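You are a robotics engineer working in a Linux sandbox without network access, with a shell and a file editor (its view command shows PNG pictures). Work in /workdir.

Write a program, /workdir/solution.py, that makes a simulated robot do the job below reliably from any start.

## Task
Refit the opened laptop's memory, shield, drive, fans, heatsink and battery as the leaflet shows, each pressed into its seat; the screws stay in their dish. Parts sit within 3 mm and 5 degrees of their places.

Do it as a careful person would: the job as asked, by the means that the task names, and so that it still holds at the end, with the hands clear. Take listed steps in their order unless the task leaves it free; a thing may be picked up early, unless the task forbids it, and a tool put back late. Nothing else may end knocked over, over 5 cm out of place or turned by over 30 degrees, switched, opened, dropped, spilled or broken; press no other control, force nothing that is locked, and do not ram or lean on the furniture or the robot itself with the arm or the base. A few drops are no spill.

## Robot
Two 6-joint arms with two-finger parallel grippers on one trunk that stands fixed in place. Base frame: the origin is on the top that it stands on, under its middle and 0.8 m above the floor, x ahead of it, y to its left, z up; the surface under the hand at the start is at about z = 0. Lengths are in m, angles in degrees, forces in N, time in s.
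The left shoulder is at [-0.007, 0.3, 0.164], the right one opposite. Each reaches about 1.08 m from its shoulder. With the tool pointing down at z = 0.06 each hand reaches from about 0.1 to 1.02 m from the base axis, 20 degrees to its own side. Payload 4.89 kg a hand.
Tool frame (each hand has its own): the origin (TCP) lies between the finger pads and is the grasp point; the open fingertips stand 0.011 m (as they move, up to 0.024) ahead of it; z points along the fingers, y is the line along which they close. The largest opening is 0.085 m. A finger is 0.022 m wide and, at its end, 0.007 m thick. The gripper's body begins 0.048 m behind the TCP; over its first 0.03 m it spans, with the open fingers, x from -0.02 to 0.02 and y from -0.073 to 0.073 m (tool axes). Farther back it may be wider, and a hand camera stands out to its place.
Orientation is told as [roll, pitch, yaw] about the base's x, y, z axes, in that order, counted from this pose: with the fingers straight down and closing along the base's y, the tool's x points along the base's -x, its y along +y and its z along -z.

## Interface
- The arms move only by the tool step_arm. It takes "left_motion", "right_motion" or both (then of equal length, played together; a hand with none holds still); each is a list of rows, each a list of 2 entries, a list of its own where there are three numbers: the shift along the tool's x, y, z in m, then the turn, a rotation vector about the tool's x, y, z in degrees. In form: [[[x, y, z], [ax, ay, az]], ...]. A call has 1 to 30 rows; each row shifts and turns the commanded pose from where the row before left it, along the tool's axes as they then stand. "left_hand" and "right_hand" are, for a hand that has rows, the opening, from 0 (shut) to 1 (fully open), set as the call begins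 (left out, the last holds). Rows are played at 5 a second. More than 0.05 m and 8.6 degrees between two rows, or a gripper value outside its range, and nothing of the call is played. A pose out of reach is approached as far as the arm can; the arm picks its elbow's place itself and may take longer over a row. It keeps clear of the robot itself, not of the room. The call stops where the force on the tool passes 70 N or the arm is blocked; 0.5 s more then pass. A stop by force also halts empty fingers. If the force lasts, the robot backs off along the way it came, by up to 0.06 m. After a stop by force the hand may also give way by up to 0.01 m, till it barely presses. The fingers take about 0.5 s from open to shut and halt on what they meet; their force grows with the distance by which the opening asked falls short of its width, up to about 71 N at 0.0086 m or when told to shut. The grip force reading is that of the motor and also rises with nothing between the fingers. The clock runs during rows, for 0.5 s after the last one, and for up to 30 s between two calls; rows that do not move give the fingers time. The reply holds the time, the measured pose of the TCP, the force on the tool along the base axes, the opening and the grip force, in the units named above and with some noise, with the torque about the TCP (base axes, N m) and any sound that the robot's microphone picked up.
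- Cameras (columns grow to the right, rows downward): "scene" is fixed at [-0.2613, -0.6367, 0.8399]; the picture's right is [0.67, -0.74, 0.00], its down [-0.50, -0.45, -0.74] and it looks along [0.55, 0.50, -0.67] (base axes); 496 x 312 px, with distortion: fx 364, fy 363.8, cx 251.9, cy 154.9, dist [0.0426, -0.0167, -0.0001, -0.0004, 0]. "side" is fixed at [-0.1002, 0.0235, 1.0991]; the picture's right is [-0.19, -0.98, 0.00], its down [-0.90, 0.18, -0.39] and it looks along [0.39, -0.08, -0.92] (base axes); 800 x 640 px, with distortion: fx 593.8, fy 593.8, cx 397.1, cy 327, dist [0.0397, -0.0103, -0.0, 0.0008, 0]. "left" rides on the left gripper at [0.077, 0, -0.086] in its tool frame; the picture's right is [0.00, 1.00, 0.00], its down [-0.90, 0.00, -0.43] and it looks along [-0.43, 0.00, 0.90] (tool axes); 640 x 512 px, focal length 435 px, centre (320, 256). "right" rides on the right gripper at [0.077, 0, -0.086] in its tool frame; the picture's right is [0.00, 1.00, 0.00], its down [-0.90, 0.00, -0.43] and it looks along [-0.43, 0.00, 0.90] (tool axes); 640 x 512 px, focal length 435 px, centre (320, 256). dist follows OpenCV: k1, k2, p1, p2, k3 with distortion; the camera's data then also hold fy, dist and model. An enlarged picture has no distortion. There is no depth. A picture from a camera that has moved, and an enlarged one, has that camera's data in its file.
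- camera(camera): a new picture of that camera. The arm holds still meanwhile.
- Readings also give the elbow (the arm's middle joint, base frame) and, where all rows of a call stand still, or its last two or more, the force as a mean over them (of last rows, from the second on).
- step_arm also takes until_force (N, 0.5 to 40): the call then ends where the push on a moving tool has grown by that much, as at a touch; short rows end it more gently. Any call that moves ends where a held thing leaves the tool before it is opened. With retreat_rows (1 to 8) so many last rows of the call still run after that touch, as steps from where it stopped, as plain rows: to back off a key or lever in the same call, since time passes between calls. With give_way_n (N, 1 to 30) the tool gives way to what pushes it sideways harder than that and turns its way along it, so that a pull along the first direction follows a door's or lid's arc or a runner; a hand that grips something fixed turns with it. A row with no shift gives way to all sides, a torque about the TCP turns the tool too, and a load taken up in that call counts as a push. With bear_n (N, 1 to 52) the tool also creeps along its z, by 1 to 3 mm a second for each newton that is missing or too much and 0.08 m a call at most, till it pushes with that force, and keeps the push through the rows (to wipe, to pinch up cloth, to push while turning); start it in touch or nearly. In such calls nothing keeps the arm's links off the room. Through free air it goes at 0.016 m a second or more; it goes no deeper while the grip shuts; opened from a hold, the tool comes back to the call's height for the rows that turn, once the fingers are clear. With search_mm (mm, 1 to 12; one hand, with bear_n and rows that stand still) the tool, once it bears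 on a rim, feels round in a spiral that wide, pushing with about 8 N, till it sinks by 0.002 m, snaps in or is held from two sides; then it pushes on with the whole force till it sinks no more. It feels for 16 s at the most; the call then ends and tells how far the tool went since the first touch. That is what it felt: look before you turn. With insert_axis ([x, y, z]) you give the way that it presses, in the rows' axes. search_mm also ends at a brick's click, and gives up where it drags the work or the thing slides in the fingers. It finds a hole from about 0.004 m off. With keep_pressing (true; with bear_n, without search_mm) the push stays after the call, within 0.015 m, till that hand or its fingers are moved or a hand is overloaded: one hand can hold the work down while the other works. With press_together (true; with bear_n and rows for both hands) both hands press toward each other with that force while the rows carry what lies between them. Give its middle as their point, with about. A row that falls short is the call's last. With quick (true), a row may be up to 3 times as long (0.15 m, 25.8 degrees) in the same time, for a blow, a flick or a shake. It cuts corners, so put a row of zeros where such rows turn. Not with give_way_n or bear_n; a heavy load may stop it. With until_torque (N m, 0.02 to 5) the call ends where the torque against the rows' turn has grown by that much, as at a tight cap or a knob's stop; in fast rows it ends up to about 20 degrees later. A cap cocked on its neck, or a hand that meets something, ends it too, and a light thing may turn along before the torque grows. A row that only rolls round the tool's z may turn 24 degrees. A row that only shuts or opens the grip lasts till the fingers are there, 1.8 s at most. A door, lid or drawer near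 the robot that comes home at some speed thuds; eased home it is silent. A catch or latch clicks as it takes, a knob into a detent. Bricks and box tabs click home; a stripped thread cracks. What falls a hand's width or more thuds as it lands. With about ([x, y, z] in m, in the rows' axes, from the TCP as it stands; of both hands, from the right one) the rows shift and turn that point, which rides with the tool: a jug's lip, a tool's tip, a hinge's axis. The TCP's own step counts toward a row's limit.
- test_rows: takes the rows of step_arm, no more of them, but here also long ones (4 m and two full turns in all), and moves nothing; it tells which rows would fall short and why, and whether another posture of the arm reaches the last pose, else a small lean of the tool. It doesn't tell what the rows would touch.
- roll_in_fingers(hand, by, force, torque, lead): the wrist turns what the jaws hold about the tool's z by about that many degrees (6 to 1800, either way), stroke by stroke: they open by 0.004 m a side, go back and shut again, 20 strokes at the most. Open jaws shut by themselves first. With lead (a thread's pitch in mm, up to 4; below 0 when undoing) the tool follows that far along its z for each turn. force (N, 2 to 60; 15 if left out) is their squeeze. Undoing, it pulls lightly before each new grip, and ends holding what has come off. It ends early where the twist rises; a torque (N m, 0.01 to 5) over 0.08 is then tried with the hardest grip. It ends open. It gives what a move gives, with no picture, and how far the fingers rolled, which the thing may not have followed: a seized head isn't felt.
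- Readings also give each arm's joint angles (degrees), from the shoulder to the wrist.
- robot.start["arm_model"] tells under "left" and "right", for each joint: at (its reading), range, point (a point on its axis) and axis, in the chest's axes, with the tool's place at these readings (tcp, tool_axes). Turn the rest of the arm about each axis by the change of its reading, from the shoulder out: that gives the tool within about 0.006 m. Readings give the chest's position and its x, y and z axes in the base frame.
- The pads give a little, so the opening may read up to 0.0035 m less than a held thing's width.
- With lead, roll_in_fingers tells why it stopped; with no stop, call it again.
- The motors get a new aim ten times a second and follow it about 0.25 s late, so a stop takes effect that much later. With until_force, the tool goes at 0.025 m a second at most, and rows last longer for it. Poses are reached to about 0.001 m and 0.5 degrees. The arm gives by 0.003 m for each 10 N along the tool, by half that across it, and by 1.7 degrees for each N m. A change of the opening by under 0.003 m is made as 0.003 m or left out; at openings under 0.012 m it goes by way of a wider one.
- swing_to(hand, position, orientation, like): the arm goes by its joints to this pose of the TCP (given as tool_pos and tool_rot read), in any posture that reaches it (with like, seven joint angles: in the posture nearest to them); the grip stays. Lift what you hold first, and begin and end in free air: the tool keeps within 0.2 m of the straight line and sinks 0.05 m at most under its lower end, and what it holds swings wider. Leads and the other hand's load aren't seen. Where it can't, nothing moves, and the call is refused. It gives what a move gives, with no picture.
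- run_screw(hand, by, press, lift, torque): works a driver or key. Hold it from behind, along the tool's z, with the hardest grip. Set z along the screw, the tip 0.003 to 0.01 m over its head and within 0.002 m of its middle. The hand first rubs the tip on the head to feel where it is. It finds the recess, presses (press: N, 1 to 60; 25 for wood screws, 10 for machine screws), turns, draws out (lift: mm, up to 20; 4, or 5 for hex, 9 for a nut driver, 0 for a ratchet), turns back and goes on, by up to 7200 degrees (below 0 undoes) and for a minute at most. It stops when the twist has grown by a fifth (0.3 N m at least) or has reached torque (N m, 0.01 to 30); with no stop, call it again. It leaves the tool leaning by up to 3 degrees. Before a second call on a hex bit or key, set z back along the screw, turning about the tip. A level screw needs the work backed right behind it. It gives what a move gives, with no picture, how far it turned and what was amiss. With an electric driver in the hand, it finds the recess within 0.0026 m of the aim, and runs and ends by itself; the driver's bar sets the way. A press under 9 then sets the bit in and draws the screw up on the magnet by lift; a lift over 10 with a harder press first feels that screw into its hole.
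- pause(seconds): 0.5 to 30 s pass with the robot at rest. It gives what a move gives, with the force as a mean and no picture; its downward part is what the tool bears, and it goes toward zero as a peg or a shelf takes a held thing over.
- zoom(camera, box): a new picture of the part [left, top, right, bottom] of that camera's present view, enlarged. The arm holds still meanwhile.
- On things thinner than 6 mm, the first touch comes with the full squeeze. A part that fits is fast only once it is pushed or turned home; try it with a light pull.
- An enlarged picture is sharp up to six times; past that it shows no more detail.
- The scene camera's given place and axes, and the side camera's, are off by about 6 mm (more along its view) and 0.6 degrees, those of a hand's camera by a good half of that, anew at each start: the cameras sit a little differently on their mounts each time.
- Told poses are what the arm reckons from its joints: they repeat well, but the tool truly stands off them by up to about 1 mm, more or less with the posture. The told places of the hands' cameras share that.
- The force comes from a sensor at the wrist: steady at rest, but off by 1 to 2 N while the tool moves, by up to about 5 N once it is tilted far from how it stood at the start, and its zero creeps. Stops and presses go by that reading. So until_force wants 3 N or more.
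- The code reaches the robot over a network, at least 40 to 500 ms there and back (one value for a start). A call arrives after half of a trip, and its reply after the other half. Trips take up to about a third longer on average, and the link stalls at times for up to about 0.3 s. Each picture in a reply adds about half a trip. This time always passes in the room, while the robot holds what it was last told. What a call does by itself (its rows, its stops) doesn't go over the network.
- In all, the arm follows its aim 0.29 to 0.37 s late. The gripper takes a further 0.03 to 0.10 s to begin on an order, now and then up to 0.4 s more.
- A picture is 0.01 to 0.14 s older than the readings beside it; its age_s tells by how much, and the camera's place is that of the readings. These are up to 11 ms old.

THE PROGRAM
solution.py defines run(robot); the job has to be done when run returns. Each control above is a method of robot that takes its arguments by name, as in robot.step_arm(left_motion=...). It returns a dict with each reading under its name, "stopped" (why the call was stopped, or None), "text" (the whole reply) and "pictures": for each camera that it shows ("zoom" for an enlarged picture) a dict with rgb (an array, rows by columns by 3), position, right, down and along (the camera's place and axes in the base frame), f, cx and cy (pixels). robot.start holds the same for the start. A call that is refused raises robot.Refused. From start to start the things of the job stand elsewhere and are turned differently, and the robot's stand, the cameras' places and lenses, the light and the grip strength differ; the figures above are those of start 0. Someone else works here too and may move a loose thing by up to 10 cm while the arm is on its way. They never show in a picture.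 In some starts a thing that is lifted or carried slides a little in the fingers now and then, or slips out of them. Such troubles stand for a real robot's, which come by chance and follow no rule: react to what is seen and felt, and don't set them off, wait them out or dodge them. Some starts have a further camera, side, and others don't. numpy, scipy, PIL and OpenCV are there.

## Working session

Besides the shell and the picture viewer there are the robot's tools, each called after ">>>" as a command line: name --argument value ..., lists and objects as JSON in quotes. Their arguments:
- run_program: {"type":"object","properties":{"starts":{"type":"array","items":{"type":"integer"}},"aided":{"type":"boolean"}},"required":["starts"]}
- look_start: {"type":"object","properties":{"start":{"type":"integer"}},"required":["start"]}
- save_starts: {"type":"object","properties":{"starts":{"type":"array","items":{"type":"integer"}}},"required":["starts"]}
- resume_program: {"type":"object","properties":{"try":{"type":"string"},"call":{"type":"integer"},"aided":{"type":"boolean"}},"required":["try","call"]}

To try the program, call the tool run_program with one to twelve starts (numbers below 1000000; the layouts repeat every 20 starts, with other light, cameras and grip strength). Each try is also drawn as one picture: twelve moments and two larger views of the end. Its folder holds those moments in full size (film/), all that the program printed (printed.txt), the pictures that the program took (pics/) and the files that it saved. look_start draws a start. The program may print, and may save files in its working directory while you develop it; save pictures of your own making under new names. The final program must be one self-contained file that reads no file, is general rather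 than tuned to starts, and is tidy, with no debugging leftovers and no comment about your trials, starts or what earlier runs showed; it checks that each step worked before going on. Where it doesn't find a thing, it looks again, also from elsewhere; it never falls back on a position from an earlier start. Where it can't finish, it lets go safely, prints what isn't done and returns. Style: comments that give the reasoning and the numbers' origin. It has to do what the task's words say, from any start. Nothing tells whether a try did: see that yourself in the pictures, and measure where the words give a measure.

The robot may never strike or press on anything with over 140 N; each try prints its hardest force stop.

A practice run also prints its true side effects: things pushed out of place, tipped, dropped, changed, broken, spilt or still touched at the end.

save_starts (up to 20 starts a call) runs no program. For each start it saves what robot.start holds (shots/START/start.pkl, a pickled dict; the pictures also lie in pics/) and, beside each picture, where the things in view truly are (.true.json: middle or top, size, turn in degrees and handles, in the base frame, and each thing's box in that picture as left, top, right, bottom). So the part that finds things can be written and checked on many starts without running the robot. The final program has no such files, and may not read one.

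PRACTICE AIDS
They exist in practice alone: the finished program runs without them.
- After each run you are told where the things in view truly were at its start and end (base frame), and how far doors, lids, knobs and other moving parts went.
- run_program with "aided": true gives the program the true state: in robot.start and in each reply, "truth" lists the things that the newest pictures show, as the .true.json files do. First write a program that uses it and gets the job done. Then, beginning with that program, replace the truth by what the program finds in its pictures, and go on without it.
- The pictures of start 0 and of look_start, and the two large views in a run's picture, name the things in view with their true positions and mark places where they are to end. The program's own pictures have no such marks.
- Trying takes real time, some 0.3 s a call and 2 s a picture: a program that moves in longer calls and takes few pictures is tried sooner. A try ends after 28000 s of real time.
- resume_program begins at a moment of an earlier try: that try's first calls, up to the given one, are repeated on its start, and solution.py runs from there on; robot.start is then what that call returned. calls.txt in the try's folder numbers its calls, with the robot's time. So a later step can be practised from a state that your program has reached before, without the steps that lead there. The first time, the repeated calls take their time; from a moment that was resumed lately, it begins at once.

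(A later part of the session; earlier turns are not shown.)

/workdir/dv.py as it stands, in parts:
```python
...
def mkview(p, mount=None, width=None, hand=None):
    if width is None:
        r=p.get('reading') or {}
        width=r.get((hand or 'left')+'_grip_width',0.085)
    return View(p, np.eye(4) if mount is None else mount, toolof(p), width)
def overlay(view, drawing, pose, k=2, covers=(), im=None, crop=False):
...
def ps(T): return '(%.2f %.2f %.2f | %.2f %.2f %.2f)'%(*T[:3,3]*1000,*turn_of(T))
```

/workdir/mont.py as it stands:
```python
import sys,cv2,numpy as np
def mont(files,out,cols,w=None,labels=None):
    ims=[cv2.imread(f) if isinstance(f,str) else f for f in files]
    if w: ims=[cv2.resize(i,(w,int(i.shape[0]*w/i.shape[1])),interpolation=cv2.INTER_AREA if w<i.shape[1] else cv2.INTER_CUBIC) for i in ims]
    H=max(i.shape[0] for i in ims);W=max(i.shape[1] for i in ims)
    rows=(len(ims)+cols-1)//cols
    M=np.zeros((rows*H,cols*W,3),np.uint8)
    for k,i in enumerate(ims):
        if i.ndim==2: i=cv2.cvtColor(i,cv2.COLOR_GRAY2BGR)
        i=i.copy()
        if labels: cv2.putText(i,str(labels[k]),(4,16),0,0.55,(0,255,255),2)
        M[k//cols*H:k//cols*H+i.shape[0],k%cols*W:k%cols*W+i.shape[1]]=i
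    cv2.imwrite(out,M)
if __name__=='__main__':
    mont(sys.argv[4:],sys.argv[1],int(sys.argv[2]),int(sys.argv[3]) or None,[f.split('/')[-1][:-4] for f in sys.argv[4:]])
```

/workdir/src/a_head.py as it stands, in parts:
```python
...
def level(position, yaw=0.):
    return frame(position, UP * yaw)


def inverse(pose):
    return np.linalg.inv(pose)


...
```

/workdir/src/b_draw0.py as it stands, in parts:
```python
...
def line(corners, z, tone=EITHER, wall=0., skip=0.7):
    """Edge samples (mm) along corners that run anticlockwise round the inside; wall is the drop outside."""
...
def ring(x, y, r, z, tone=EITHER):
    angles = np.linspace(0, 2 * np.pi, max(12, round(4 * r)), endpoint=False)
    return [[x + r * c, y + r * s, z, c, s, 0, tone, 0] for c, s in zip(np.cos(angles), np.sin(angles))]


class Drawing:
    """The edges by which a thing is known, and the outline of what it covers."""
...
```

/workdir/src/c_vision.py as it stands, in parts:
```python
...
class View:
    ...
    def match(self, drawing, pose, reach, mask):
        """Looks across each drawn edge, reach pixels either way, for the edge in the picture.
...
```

View /workdir/v/a.png

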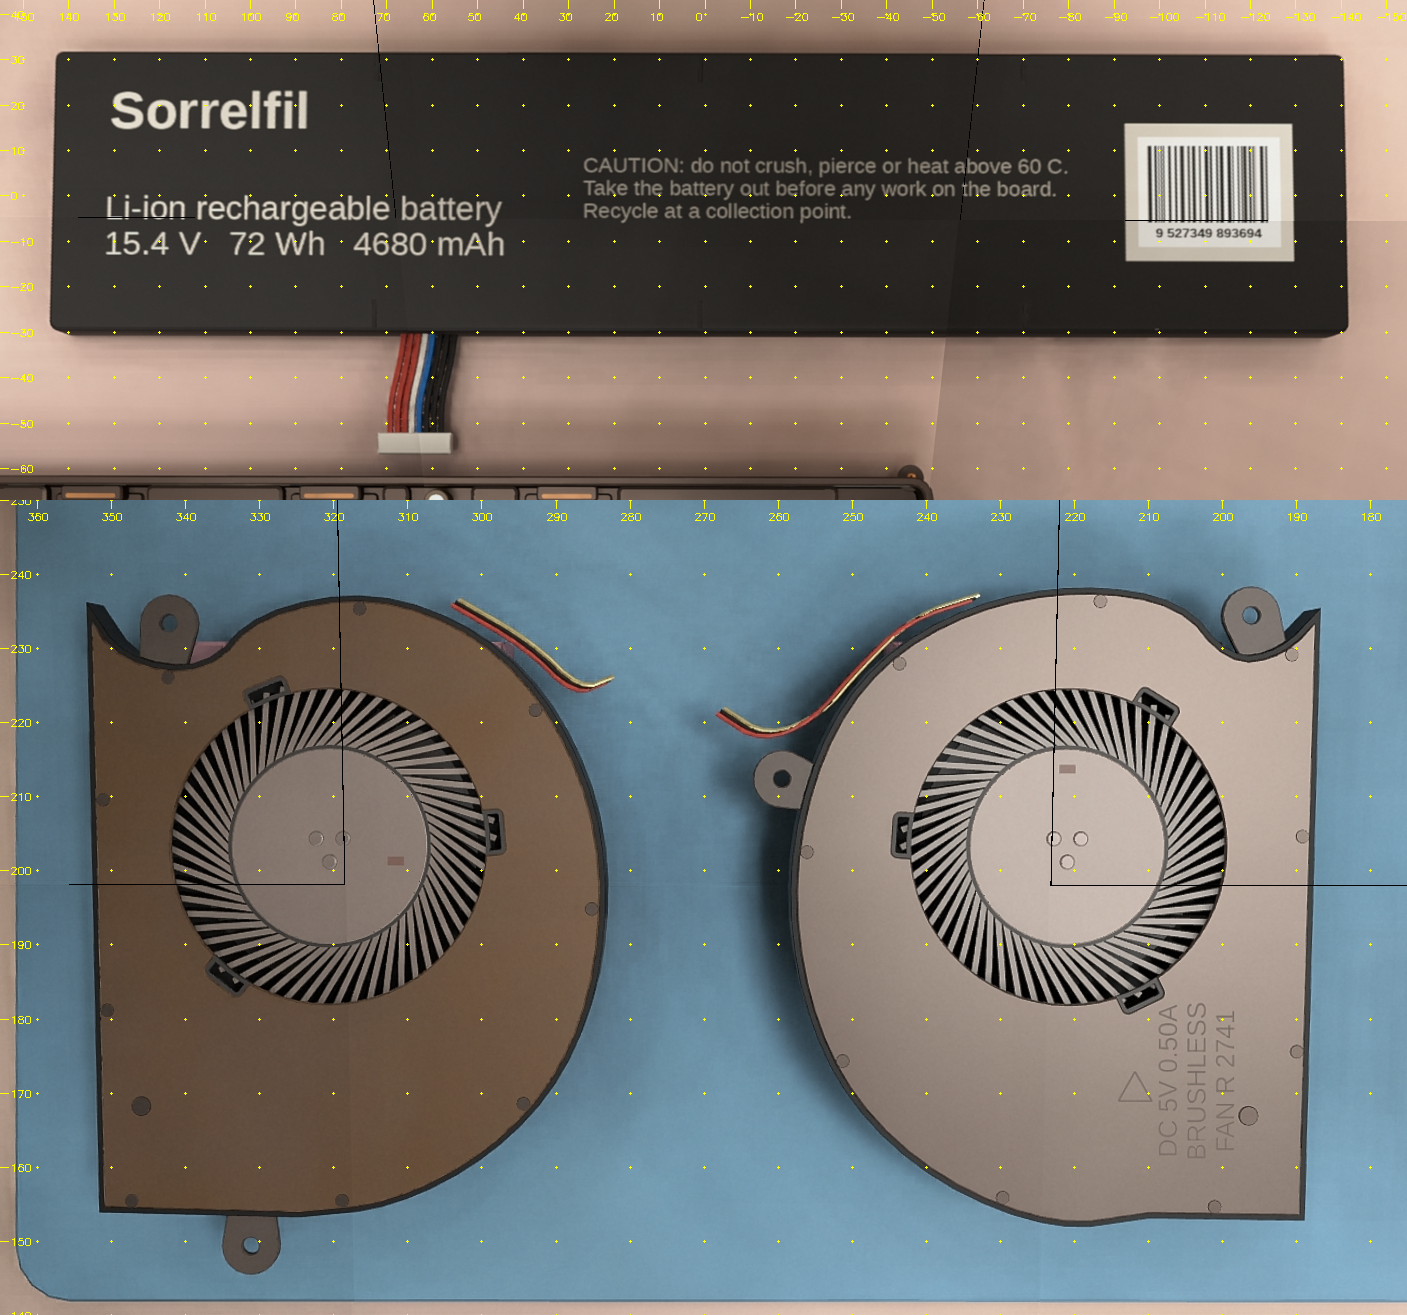

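View /workdir/v/c.png

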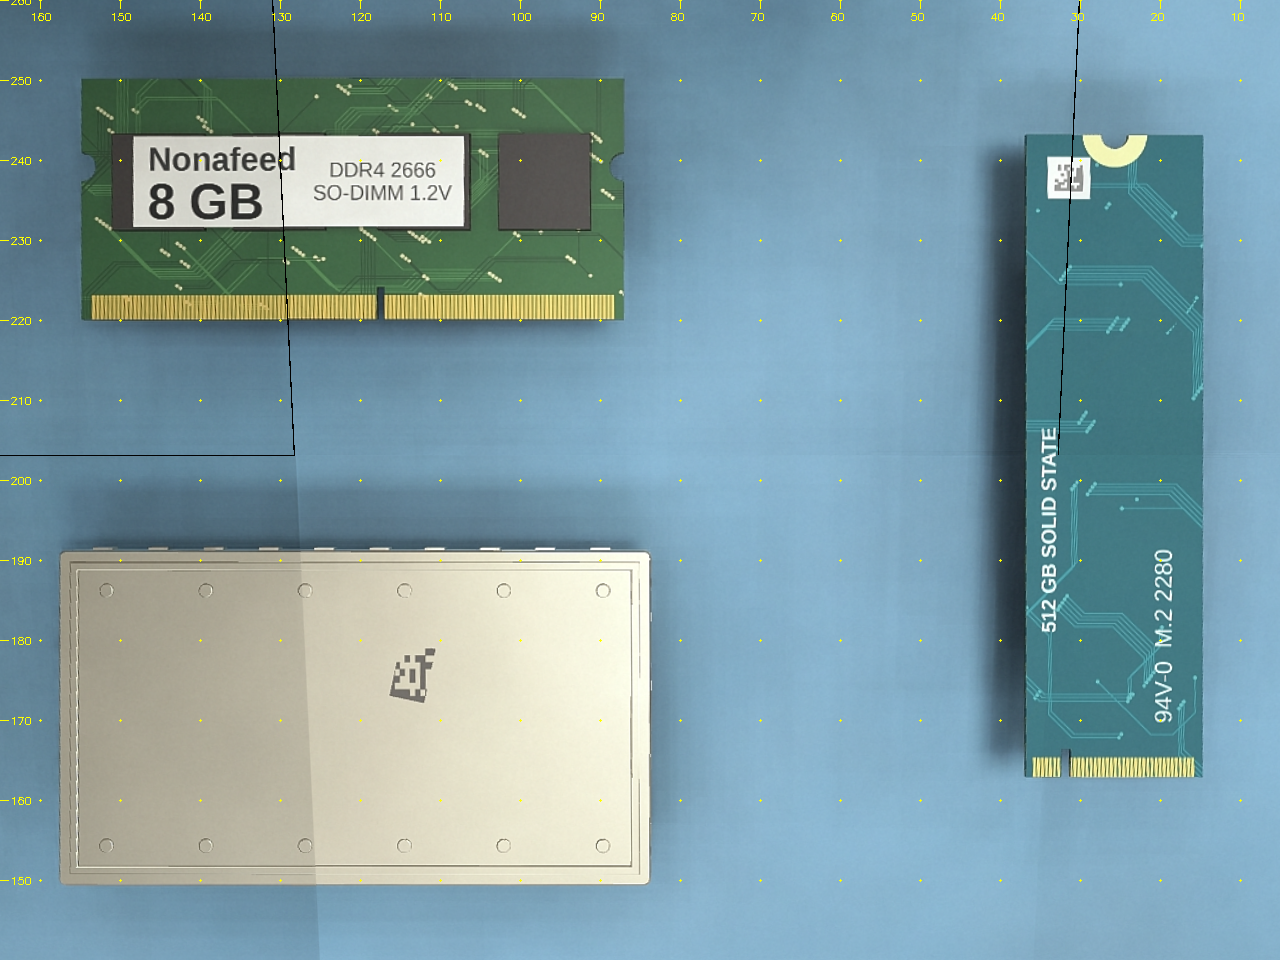

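```bash
cd /workdir && cat > rf.py <<'E'
from dv import *
def views(f, pick=None, k=0.5):
    C=pickle.load(open(f,'rb'))[0]; V=[]
    for n,p in C.items():
        if '_' in n and (pick is None or n[0] in pick):
            q=dict(p); q['rgb']=cv2.resize(p['rgb'],None,fx=k,fy=k,interpolation=cv2.INTER_AREA); q['f']=p['f']*k; q['cx']=p['cx']*k; q['cy']=p['cy']*k
            v=mkview(q,width=0.085); v.name=n; V.append(v)
    return V
def segs(kind,x):
    if kind=='box': x0,x1,y0,y1,z=x; return np.array([(x0,y0,z),(x1,y0,z),(x1,y1,z),(x0,y1,z),(x0,y0,z)])
    if kind=='line': return np.c_[x[:-1].reshape(-1,2),np.full(len(x)//2,x[-1])]
    if kind=='line3': return x.reshape(-1,3)
def refine(kind,x,tone,wall,V,pose,zs=1.0,reaches=(5,3,2,2)):
    x0=np.array(x,float).ravel(); x=x0.copy()
    sig=np.full(len(x),1.5)
    if kind=='line3': sig[2::3]=zs
    else: sig[-1]=zs
    for reach in reaches:
        O=[];tot=0
        if kind=='ring': parts=[ring(*x,tone)]
        else:
            c=segs(kind,x); parts=[line(c[i:i+2,:2],c[i:i+2,2],tone,wall) for i in range(len(c)-1)]
        for i,rows in enumerate(parts):
            d=Drawing([rows],[(0,0)]*3)
            for v in V:
                P,seen,ac,f=v.match(d,pose,reach,v.clear); tot+=len(P)
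                if not f.any(): continue
                T=inverse(pose)@v.camera; e=T[:3,3]*1000; ray=np.c_[(seen[f]-v.centre)/v.focal,np.ones(f.sum())]@T[:3,:3].T
                P=P[f]*1000
                if kind=='ring': fr=np.zeros(len(P)); drop=fr
                else:
                    w=c[i+1,:2]-c[i,:2]; fr=(P[:,:2]-c[i,:2])@w/(w@w); drop=c[i,2]+fr*(c[i+1,2]-c[i,2])-P[:,2]
                O.append(np.c_[np.full(len(P),i),fr,drop,np.tile(e,(len(P),1)),ray])
        if not O: return x,0,0
        O=np.vstack(O); I=O[:,0].astype(int)
        def miss(x):
            if kind=='ring':
                G=O[:,3:6]+O[:,6:9]*((x[3]-O[:,5])/O[:,8])[:,None]; return np.hypot(*(G[:,:2]-x[:2]).T)-x[2]
            c=segs(kind,x); z=c[I,2]+O[:,1]*(c[I+1,2]-c[I,2])-O[:,2]
            G=O[:,3:6]+O[:,6:9]*((z-O[:,5])/O[:,8])[:,None]; w=c[I+1,:2]-c[I,:2]; w/=np.linalg.norm(w,axis=1)[:,None]
            g=G[:,:2]-c[I,:2]; return g[:,0]*w[:,1]-g[:,1]*w[:,0]
        def cost(x):
            m=miss(x)/(0.1*reach); return np.r_[m/(1+m*m)**0.4/3,(x-x0)/sig]
        x=least_squares(cost,x,method='lm').x
    m=miss(x); return x,(abs(m)<0.3).sum()/tot,np.median(abs(m))
TN={1:'BRIGHT',-1:'DARK',0:'EITHER'}
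def g(v): return ('%.1f'%(round(v,1)+0.0)).rstrip('0').rstrip('.') 
def text(kind,x,tone,wall,o=(0,0,0)):
    t=', '+TN[tone]+(', %s'%g(wall) if wall else '')
    if kind=='box': return 'box(%s%s)'%(', '.join(g(v) for v in x-np.array([o[0],o[0],o[1],o[1],o[2]])),t)
    if kind=='ring': return 'ring(%s%s)'%(', '.join(g(v) for v in x-np.array([o[0],o[1],0,o[2]])),t)
    c=segs(kind,x)-o
    return 'line([%s], %s%s)'%(', '.join('(%s, %s)'%(g(a),g(b)) for a,b,_ in c), g(c[0,2]) if kind=='line' else '[%s]'%', '.join(g(z) for z in c[:,2]), t)
def job(name,prims,V,pose,o=(0,0,0)):
    out=[];print('#',name)
    for pr in prims:
        kind,x,tone,wall=pr[:4]; x=np.array(x,float).ravel()
        x,sh,med=refine(kind,x,tone,wall,V,pose,*pr[4:]); out.append(text(kind,x,tone,wall,o)); print('    %s,  # %.2f %.2f'%(out[-1],sh,med))
    return Drawing([eval(t) for t in out])
def B(x0,x1,y0,y1,z,tone,wall=0,zs=1.): return ('box',[min(x0,x1),max(x0,x1),min(y0,y1),max(y0,y1),z],tone,wall,zs)
def R(x,y,r,z,tone,zs=1.): return ('ring',[x,y,r,z],tone,0,zs)
def L(p,z,tone,wall=0,zs=1.): return ('line',list(np.ravel(p))+[z],tone,wall,zs)
def L3(p,z,tone,wall=0,zs=1.): return ('line3',np.c_[p,np.broadcast_to(z,len(p))],tone,wall,zs)
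E
cat > rf1.py <<'E'
from rf import *
V=views('ba_lap.pkl'); pose=level((0.35,0.05,0))
def U(*p): return [(135-0.28*v,190-0.28*u) for u,v in p]
P=[B(-53,-96.7,67.8,-8,9.9,1),B(-61,-76.6,59.8,0,10.2,-1),B(-17.5,-41.8,51.5,14,10.9,0),B(-42,-69.3,-32.5,-60,10.9,0),
B(-73.6,-81.4,80,73.8,11,1),B(-39.4,-72.2,-11.6,-13,10,1),B(-100,-122.7,36,41,13.8,-1,4)]
P+=[R(x,y,2.6,11,1,2) for x,y in [(-13,59.2),(-10,22),(-45.5,-5.5),(-27.7,-51),(-56.6,-80),(-76.6,-31.2),(14.3,142),(-70.5,130.8),(14,-141.6),(-8.1,-77.5),(-111.5,-44.7)]]
P+=[R(14,11.8,4.2,10,1),R(13.6,-64.1,4.2,10,1),R(-70.6,109.8,3.8,10,1)]
P+=[B(2.3,-5,78,71,10.5,-1),B(4,-3.6,-27.3,-34.3,10.5,-1),B(0.9,-5.6,-6.6,-12.4,10.5,-1),B(-13.4,-19.8,-65.4,-71,10.5,-1),B(-107,-114.5,62,54.8,10.5,-1),B(15.2,9.3,68.5,50.8,12,-1,2),B(6.8,1.4,-64.5,-71.8,12,-1,2)]
P+=[L([(21,17),(58,17)],8.8,1),L([(58,27.6),(21,27.6)],8.8,1),L([(40.4,88),(40.4,155)],8.6,1),L([(34,155),(34,88)],8.6,1),
L([(55,-159.5),(55,-87.3),(41,-87.3)],8.5,1),B(46.6,58.6,-1,-13,8.7,1),B(82.3,93.5,-151.4,-161.4,8.3,1),B(87,77.3,21.4,11.4,8.5,1),B(60.2,50.4,-64.5,-85,8.2,1),
B(-108.6,-120.6,-66,-82,11,1,0,2),B(-98.2,-101,97.3,72,11,1,0,2),B(29.2,16.6,-137.3,-163.4,11,1,0,3),L([(32.5,132),(32.5,159),(19.6,159)],11,1,0,3),B(86,64,166.2,161.4,12,1,0,3),B(-103.3,-112,-92.2,-100.6,12,1,0,3),
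L([(61,2.4),(22,2.4)],8.7,1),L([(30,-20.6),(61,-20.6)],8.7,1),L([(99.5,24.2),(109,24.2)],8,1),
L(U((420,360),(420,345),(620,274))[::-1],8,-1),
L(U((682,472),(682,532),(717,534),(718,557),(860,574),(955,574)),9.8,1),
L(U((330,428),(355,455),(372,485),(382,513),(450,503),(510,471),(682,468)),9.8,1),
L(U((958,530),(968,493),(985,463),(1012,440)),9.8,1),
L(U((1235,804),(1090,808),(815,816),(812,830),(560,831)),9.8,1),
L(U((425,803),(95,796)),9.8,1),
]
d=job('laptop',P,V,pose)
C=pickle.load(open('ba_lap.pkl','rb'))[0]
v=mkview(C['a']); cv2.imwrite('v/a.png',overlay(v,d,pose,3,crop=True))
for n in 'abcdefg':
    t=time.time(); v=mkview(C[n]); T,s=fit(d,pose,[v],play=(0.01,5)); print(n,ps(T),s,v.faint,time.time()-t)
E
python3 rf1.py
```

```text
# laptop
    box(-96.3, -53.3, -7.8, 67.5, 9.9, BRIGHT),  # 0.95 0.06
    box(-76.8, -60.9, -0.1, 59.8, 10, DARK),  # 1.00 0.03
    box(-41.9, -17.7, 14.1, 51.2, 9.7, EITHER),  # 0.72 0.08
    box(-69.4, -42.2, -59.8, -32.7, 9.6, EITHER),  # 0.70 0.08
    box(-82.3, -73.8, 73.4, 81.4, 11.3, BRIGHT),  # 0.83 0.03
    box(-72.1, -39.7, -12.8, -11.5, 10.6, BRIGHT),  # 1.00 0.03
    box(-123, -99.8, 35.7, 40.6, 13.7, DARK, 4),  # 0.90 0.04
    ring(-13.2, 58.7, 2.3, 11.9, BRIGHT),  # 1.00 0.02
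    ring(-10.2, 21.8, 2.3, 11.9, BRIGHT),  # 1.00 0.03
    ring(-45.6, -5.5, 2.3, 12, BRIGHT),  # 1.00 0.03
    ring(-27.7, -50.7, 2.3, 12, BRIGHT),  # 1.00 0.04
    ring(-56.5, -79.4, 2.3, 12, BRIGHT),  # 1.00 0.03
    ring(-76.4, -31, 2.3, 12, BRIGHT),  # 1.00 0.02
    ring(14, 141.2, 2.3, 11.6, BRIGHT),  # 0.75 0.06
    ring(-70.4, 130, 2.2, 11.8, BRIGHT),  # 0.94 0.04
    ring(13.7, -140.6, 2.3, 12, BRIGHT),  # 0.98 0.05
    ring(-8.4, -76.9, 2.3, 12, BRIGHT),  # 1.00 0.03
    ring(-110.9, -44.4, 2.3, 12, BRIGHT),  # 1.00 0.02
    ring(13.8, 11.8, 4.3, 10.5, BRIGHT),  # 0.98 0.03
    ring(13.4, -63.9, 4.1, 10.6, BRIGHT),  # 0.98 0.04
    ring(-70.6, 109.5, 3.6, 10.4, BRIGHT),  # 1.00 0.05
    box(-5.1, 2.4, 70.7, 78, 10.2, DARK),  # 1.00 0.04
    box(-3.4, 3.7, -34.4, -27.2, 10.2, DARK),  # 1.00 0.03
    box(-5.7, 0.7, -12.4, -6.5, 10.3, DARK),  # 1.00 0.03
    box(-19.7, -13.8, -70.7, -65.5, 10.2, DARK),  # 1.00 0.03
    box(-114.3, -107.1, 54.7, 62.1, 10.2, DARK),  # 1.00 0.04
    box(8.8, 15.1, 50.5, 68.5, 11.8, DARK, 2),  # 0.84 0.06
    box(1.1, 6.6, -71.8, -64.4, 11.7, DARK, 2),  # 1.00 0.03
    line([(21, 17.1), (58, 16.5)], 8.8, BRIGHT),  # 0.97 0.10
    line([(58, 27.6), (21, 27.8)], 8.9, BRIGHT),  # 1.00 0.03
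    line([(40.5, 88), (40.7, 155)], 8.3, BRIGHT),  # 1.00 0.03
    line([(34.4, 155), (34.1, 88)], 8.3, BRIGHT),  # 1.00 0.04
    line([(54.9, -159.5), (55, -87.4), (41, -88)], 8.7, BRIGHT),  # 1.00 0.03
    box(46.5, 58.6, -13.3, -1, 8.8, BRIGHT),  # 1.00 0.02
    box(82.4, 93.7, -162, -151.8, 8.5, BRIGHT),  # 1.00 0.03
    box(77.7, 87.5, 11.3, 21.6, 8.7, BRIGHT),  # 1.00 0.02
    box(51.2, 61.4, -85.6, -64.7, 8, BRIGHT),  # 0.96 0.03
    box(-120.4, -108.6, -81.9, -65.5, 11.3, BRIGHT),  # 1.00 0.06
    box(-101.6, -98.3, 71.7, 97, 11.7, BRIGHT),  # 0.90 0.05
    box(16.5, 29.1, -163.8, -137.3, 9.6, BRIGHT),  # 0.84 0.06
    line([(32.6, 132), (32.1, 159.7), (19.6, 159.5)], 9.1, BRIGHT),  # 0.99 0.06
    box(63.3, 84.9, 160.6, 165.6, 11.4, BRIGHT),  # 0.94 0.05
    box(-111.7, -103.2, -100.2, -91.3, 12.5, BRIGHT),  # 1.00 0.02
    line([(61, 2.3), (22, 2.1)], 8.7, BRIGHT),  # 0.75 0.10
    line([(30, -20.6), (61, -20.6)], 8.7, BRIGHT),  # 1.00 0.01
    line([(99.5, 23.3), (109, 23.2)], 8, BRIGHT),  # 0.93 0.08
    line([(58.3, 16.4), (38.4, 72.5), (34.2, 72.5)], 8, DARK),  # 0.04 0.02
    line([(2.8, -1), (-13.7, -1.8), (-14, -12.1), (-21, -11.3), (-26.1, -50.1), (-25.3, -77.4)], 10, BRIGHT),  # 0.87 0.09
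    line([(14.2, 98.6), (6.6, 91.3), (-0.5, 86.3), (-8.8, 82.9), (-5.6, 62.7), (3.2, 46), (4.1, -1)], 9.9, BRIGHT),  # 0.84 0.08
    line([(-13.4, -78.4), (-3.2, -81.4), (5, -86.6), (11.4, -93.7)], 9.9, BRIGHT),  # 0.83 0.07
    line([(-90.2, -155.8), (-91.6, -115.2), (-93.7, -38.1), (-98.1, -37.1), (-97.8, 33.2)], 9.9, BRIGHT),  # 0.87 0.08
    line([(-90, 71), (-87.5, 163.4)], 10.1, BRIGHT),  # 0.63 0.21
a (350.07 50.01 -0.03 | -0.04 -0.01 0.01) 0.8887587822014051 1.8535931 0.07852816581726074
b (350.01 50.11 0.05 | -0.00 -0.01 0.02) 0.8913565426170468 1.9065101 0.07329106330871582
c (350.04 50.05 0.07 | 0.01 -0.06 0.01) 0.8902243589743589 1.8342386 0.061530113220214844
d (350.03 49.94 -0.02 | -0.03 0.05 0.01) 0.8883025505716798 1.8561244 0.05953025817871094
e (349.97 50.03 -0.04 | -0.02 -0.11 0.01) 0.8855761482675262 1.7669923 0.05686187744140625
f (349.99 50.02 0.01 | -0.05 0.03 0.01) 0.8915584415584416 1.5607824 0.06329798698425293
g (349.96 49.96 -0.05 | -0.04 -0.00 0.00) 0.9363265306122449 1.4700074 0.05841684341430664
```

View /workdir/v/a.png

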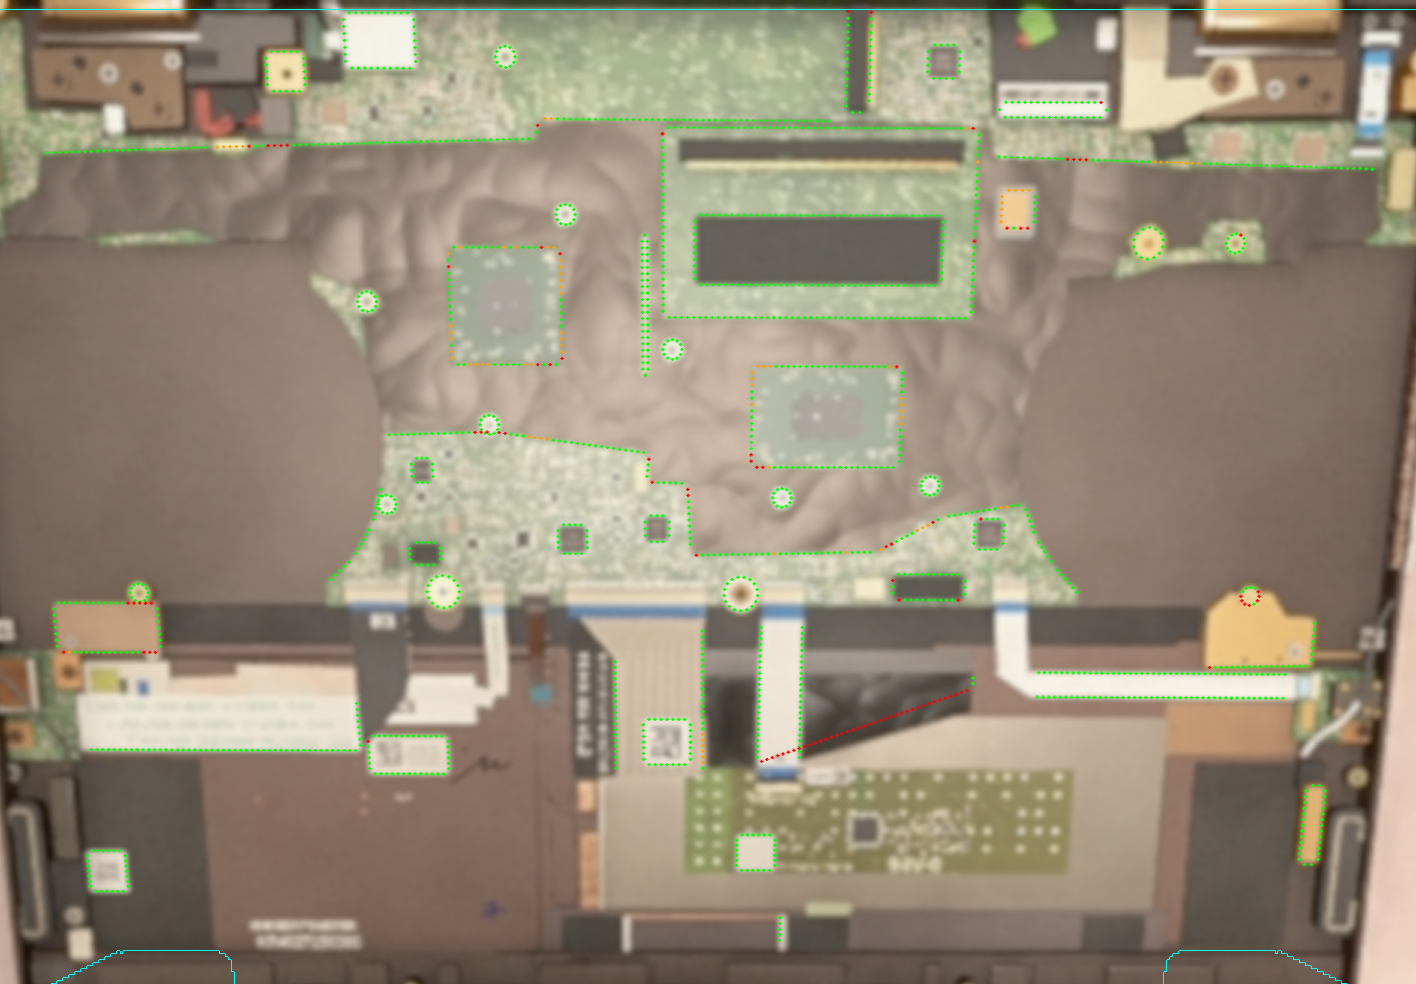

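```bash
cd /workdir && cat > rf2.py <<'E'
from rf import *
V=views('ba_parts.pkl'); I=np.eye(4)
C=pickle.load(open('ba_parts.pkl','rb'))[0]
D={}
D['mem']=job('memory',[B(220.1,250.3,87.1,155.1,17.5,0,1),B(231.9,243.1,107.2,148.6,18.4,1),B(231.4,243.4,91.3,102.8,18.4,-1,0.9),L([(223.2,88.5),(223.2,153.5)],17.5,1)],V,I)
D['ssd']=job('ssd',[B(162.8,243.3,14.4,36.6,17.65,0,1),B(235.3,240.5,28.6,33.9,17.65,1),L([(165.2,16),(165.2,36)],17.65,1), L([(243,29.4),(240.5,28.3),(239.3,25.5),(240.5,22.7),(243,21.6)],17.65,1)],V,I)
D['shield']=job('shield',[B(149.3,191,83.8,157.8,16,0,4),L([(172.2,112),(178.3,111.2),(178.3,115),(173,116.3),(172.2,112)],16,-1)],V,I)
def F(*p): return [(250-0.135*(v-500),365-0.135*u) for u,v in p]
br=F((87,603),(99,1212),(310,1216),(400,1203),(470,1172),(530,1122),(575,1055),(600,980),(608,900),(598,815),(570,735),(525,668),(470,622),(410,600),(345,596),(285,608),(242,634))
bk=F((1198,620),(1160,597),(1100,588),(1040,591),(965,610),(900,650),(845,712),(808,790),(790,880),(795,970),(820,1055),(868,1130),(935,1187),(1010,1218),(1080,1226),(1150,1217),(1305,1220),(1320,610))
D['brown']=job('brown',[L(br,21.5,-1,6),R(203.2,320.7,13.4,21.5,1),R(203.2,320.7,21.3,21.5,-1),R(233.4,342.4,1.25,18.5,1,3),R(149.2,331.3,1.25,18.5,1,3)],V,I)
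D['black']=job('black',[L(bk,21.5,-1,6),R(203.2,220.8,13.4,21.5,1),R(203.2,220.8,21.3,21.5,-1),R(234.5,196,1.25,18.5,1,3),R(212.4,259.5,1.25,18.5,1,3)],V,I)
def H(*p): return [(405-0.28*v,365-0.28*u) for u,v in p]
D['hs']=job('hs',[L3(H((66,349),(85,375),(115,393),(150,400),(265,399),(295,392),(318,372),(415,258)),18,-1,2,2),
L(H((425,255),(460,263),(650,258)),17,-1,0.5,2),
L(H((697,240),(699,349),(755,349)),17,-1,1,2),L(H((785,370),(787,424),(898,422)),17,-1,1,2),
L3(H((902,407),(1160,408),(1200,398),(1235,372),(1252,345)),21,-1,2,2),
L(H((1262,18),(1212,18)),22,-1,0,2),L(H((1176,60),(1178,305)),21,-1,5,2),
L3(H((1195,328),(1178,342),(1155,349),(925,353),(905,345)),21,-1,2,2),
L(H((935,278),(878,236),(845,192)),18,-1,0.5,2),
L(H((845,176),(877,176),(877,121),(705,121),(705,147)),17,-1,1,2),L(H((655,147),(654,81),(490,82),(491,154)),17,-1,1,2),
L(H((428,158),(396,159),(398,215)),17,-1,1,2),
L3(H((398,220),(290,352),(270,364),(160,366)),18,-1,2,2),
L(H((121,335),(121,50)),17,-1,5,2),L(H((112,26),(48,25)),17,-1,0,2),
B(293,303,41,93,22,1)]+[R(x,y,1.1,17.5,0,3) for x,y in [(366.8,241.4),(369.8,204.6),(334.4,177.2),(352.4,131.6),(323.4,102.4),(303.2,151.4)]]+[R(369.8,204.6,3.4,17.5,0,3)],V,I)
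ims=[]
for n in 'ae':
    v=mkview(C[n]); im=None
    for k,d in D.items():
        d.enough=50
        im=overlay(v,d,I,3,im=im)
    ims.append(im[:1100])
cv2.imwrite('v/a.png',ims[0]); cv2.imwrite('v/b.png',ims[1])
E
python3 rf2.py
```

```text
# memory
    box(220.1, 250, 87.1, 154.5, 17.9, EITHER, 1),  # 0.94 0.04
    box(231.4, 242.7, 106.8, 147.8, 18.5, BRIGHT),  # 1.00 0.02
    box(230.7, 243.4, 90.9, 102.9, 18.4, DARK, 0.9),  # 0.79 0.08
    line([(223.1, 88.5), (223, 153.5)], 17.6, BRIGHT),  # 1.00 0.02
# ssd
    box(163.1, 242.9, 15, 36.5, 17.8, EITHER, 1),  # 0.92 0.05
    box(234.9, 240.2, 28.8, 34.2, 17.6, BRIGHT),  # 1.00 0.03
    line([(165.4, 16), (165.4, 36)], 17.4, BRIGHT),  # 1.00 0.02
    line([(242.9, 29.8), (240, 28.9), (238.7, 25.5), (240.3, 22.6), (243, 21.6)], 17.5, BRIGHT),  # 1.00 0.03
# shield
    box(149.2, 191, 83.9, 157.8, 15.9, EITHER, 4),  # 0.92 0.04
    line([(172.2, 112.2), (178.1, 111.1), (178, 115.4), (172.9, 116.6), (171.9, 112.1)], 16, DARK),  # 0.94 0.03
# brown
    line([(236.1, 353.4), (153.8, 351.6), (153.1, 323.1), (154.9, 311.2), (159.5, 301.6), (166, 293.7), (175.2, 287.5), (185.1, 284.2), (196.1, 283), (207.5, 284.2), (218.1, 288.2), (227, 294.3), (233, 301.8), (236.4, 310), (237.3, 318.3), (235.9, 326.8), (232.7, 332.8)], 21.6, DARK, 6),  # 0.96 0.06
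    ring(203.2, 320.5, 13.1, 21.1, BRIGHT),  # 1.00 0.04
    ring(203.2, 320.5, 21.4, 21.7, DARK),  # 0.82 0.05
    ring(233.4, 342.1, 1.7, 18.5, BRIGHT),  # 0.17 0.11
    ring(148.7, 331.6, 0.8, 19.6, BRIGHT),  # 1.00 0.02
# black
    line([(234.1, 203.1), (237, 208.3), (238.2, 216.4), (237.8, 224.8), (235.5, 234.5), (230.2, 244.7), (222.6, 251.7), (210.9, 256.4), (198.7, 258.6), (186.6, 257.6), (175.1, 254.1), (165.3, 247.5), (157.9, 238.5), (153.2, 228.5), (151.6, 219.4), (152.9, 209.8), (152.6, 188.7), (235.1, 186.6)], 21.3, DARK, 6),  # 0.88 0.04
    ring(203.1, 220.7, 13, 20.8, BRIGHT),  # 1.00 0.04
    ring(203.1, 220.7, 21.5, 21.4, DARK),  # 0.75 0.05
    ring(234.5, 195.8, 1.4, 18.7, BRIGHT),  # 0.04 0.01
    ring(212.6, 259.2, 1.9, 18.7, BRIGHT),  # 0.21 0.15
# hs
    line([(308.2, 345.3), (301.3, 339.9), (296.2, 332.3), (293.6, 322.9), (293.3, 290.8), (295.5, 282.5), (300.3, 275.2), (332.7, 248.7)], [16.9, 16.7, 17.6, 17.8, 18.2, 18.5, 18.3, 18.6], DARK, 2),  # 0.95 0.05
    line([(334.6, 245.7), (331.5, 236.3), (333.4, 183)], 17.1, DARK, 0.5),  # 1.00 0.04
    line([(337.8, 170.4), (307.1, 169.3), (306.9, 153.6)], 16.6, DARK, 1),  # 0.78 0.09
    line([(301.4, 145.9), (285.5, 145.4), (286.1, 113.5)], 18.6, DARK, 1),  # 0.81 0.10
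    line([(289.3, 112.4), (290, 40.5), (294.3, 29.4), (301.5, 20.4), (309.1, 15.4)], [20.4, 20.7, 21.6, 20.7, 20.3], DARK, 2),  # 0.84 0.07
    line([(399.7, 11.6), (399.7, 25.6)], 21.4, DARK),  # 0.00 0.00
    line([(388.2, 34.2), (319.6, 34.9)], 21.6, DARK, 5),  # 0.55 0.27
    line([(313.3, 30.5), (309.4, 35.4), (306.7, 41.6), (305.5, 106.5), (307.5, 111.9)], [20.9, 20.8, 21.4, 20.6, 20.5], DARK, 2),  # 0.84 0.09
    line([(326.9, 103.4), (338.6, 119.1), (351.5, 128)], 18.7, DARK, 0.5),  # 0.71 0.13
    line([(355.1, 128.4), (355.5, 119.2), (371.1, 119.3), (371.4, 168), (363.8, 168.2)], 17.9, DARK, 1),  # 0.94 0.06
    line([(363.9, 181.1), (382.9, 181.6), (382.7, 228.2), (361.9, 227.4)], 17.4, DARK, 1),  # 0.98 0.06
    line([(361.7, 245.2), (361.1, 254.8), (344.8, 253.5)], 16.7, DARK, 1),  # 0.93 0.06
    line([(343, 253), (306.6, 282.7), (303, 290.3), (303.1, 320.2)], [18.2, 17.8, 18.2, 17.7], DARK, 2),  # 0.98 0.04
    line([(311.2, 332.3), (391, 333.7)], 18, DARK, 5),  # 0.93 0.08
    line([(398.3, 333.6), (398.5, 351.6)], 17.9, DARK),  # 0.86 0.05
    box(293.4, 303.7, 43.2, 94.8, 21.8, BRIGHT),  # 0.94 0.04
    ring(367.6, 241.4, 2.1, 17.6, EITHER),  # 0.56 0.15
    ring(369.6, 204.4, 2.2, 18.3, EITHER),  # 1.00 0.04
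    ring(334.3, 177.4, 0.6, 17.2, EITHER),  # 0.78 0.10
    ring(352.2, 131.8, 1.1, 19.1, EITHER),  # 0.92 0.04
    ring(323.5, 102.9, 1.1, 19.4, EITHER),  # 0.96 0.06
    ring(303.4, 151.5, 1.2, 18.9, EITHER),  # 0.78 0.11
    ring(369.6, 204.4, 3.5, 18.5, EITHER),  # 0.74 0.04
```

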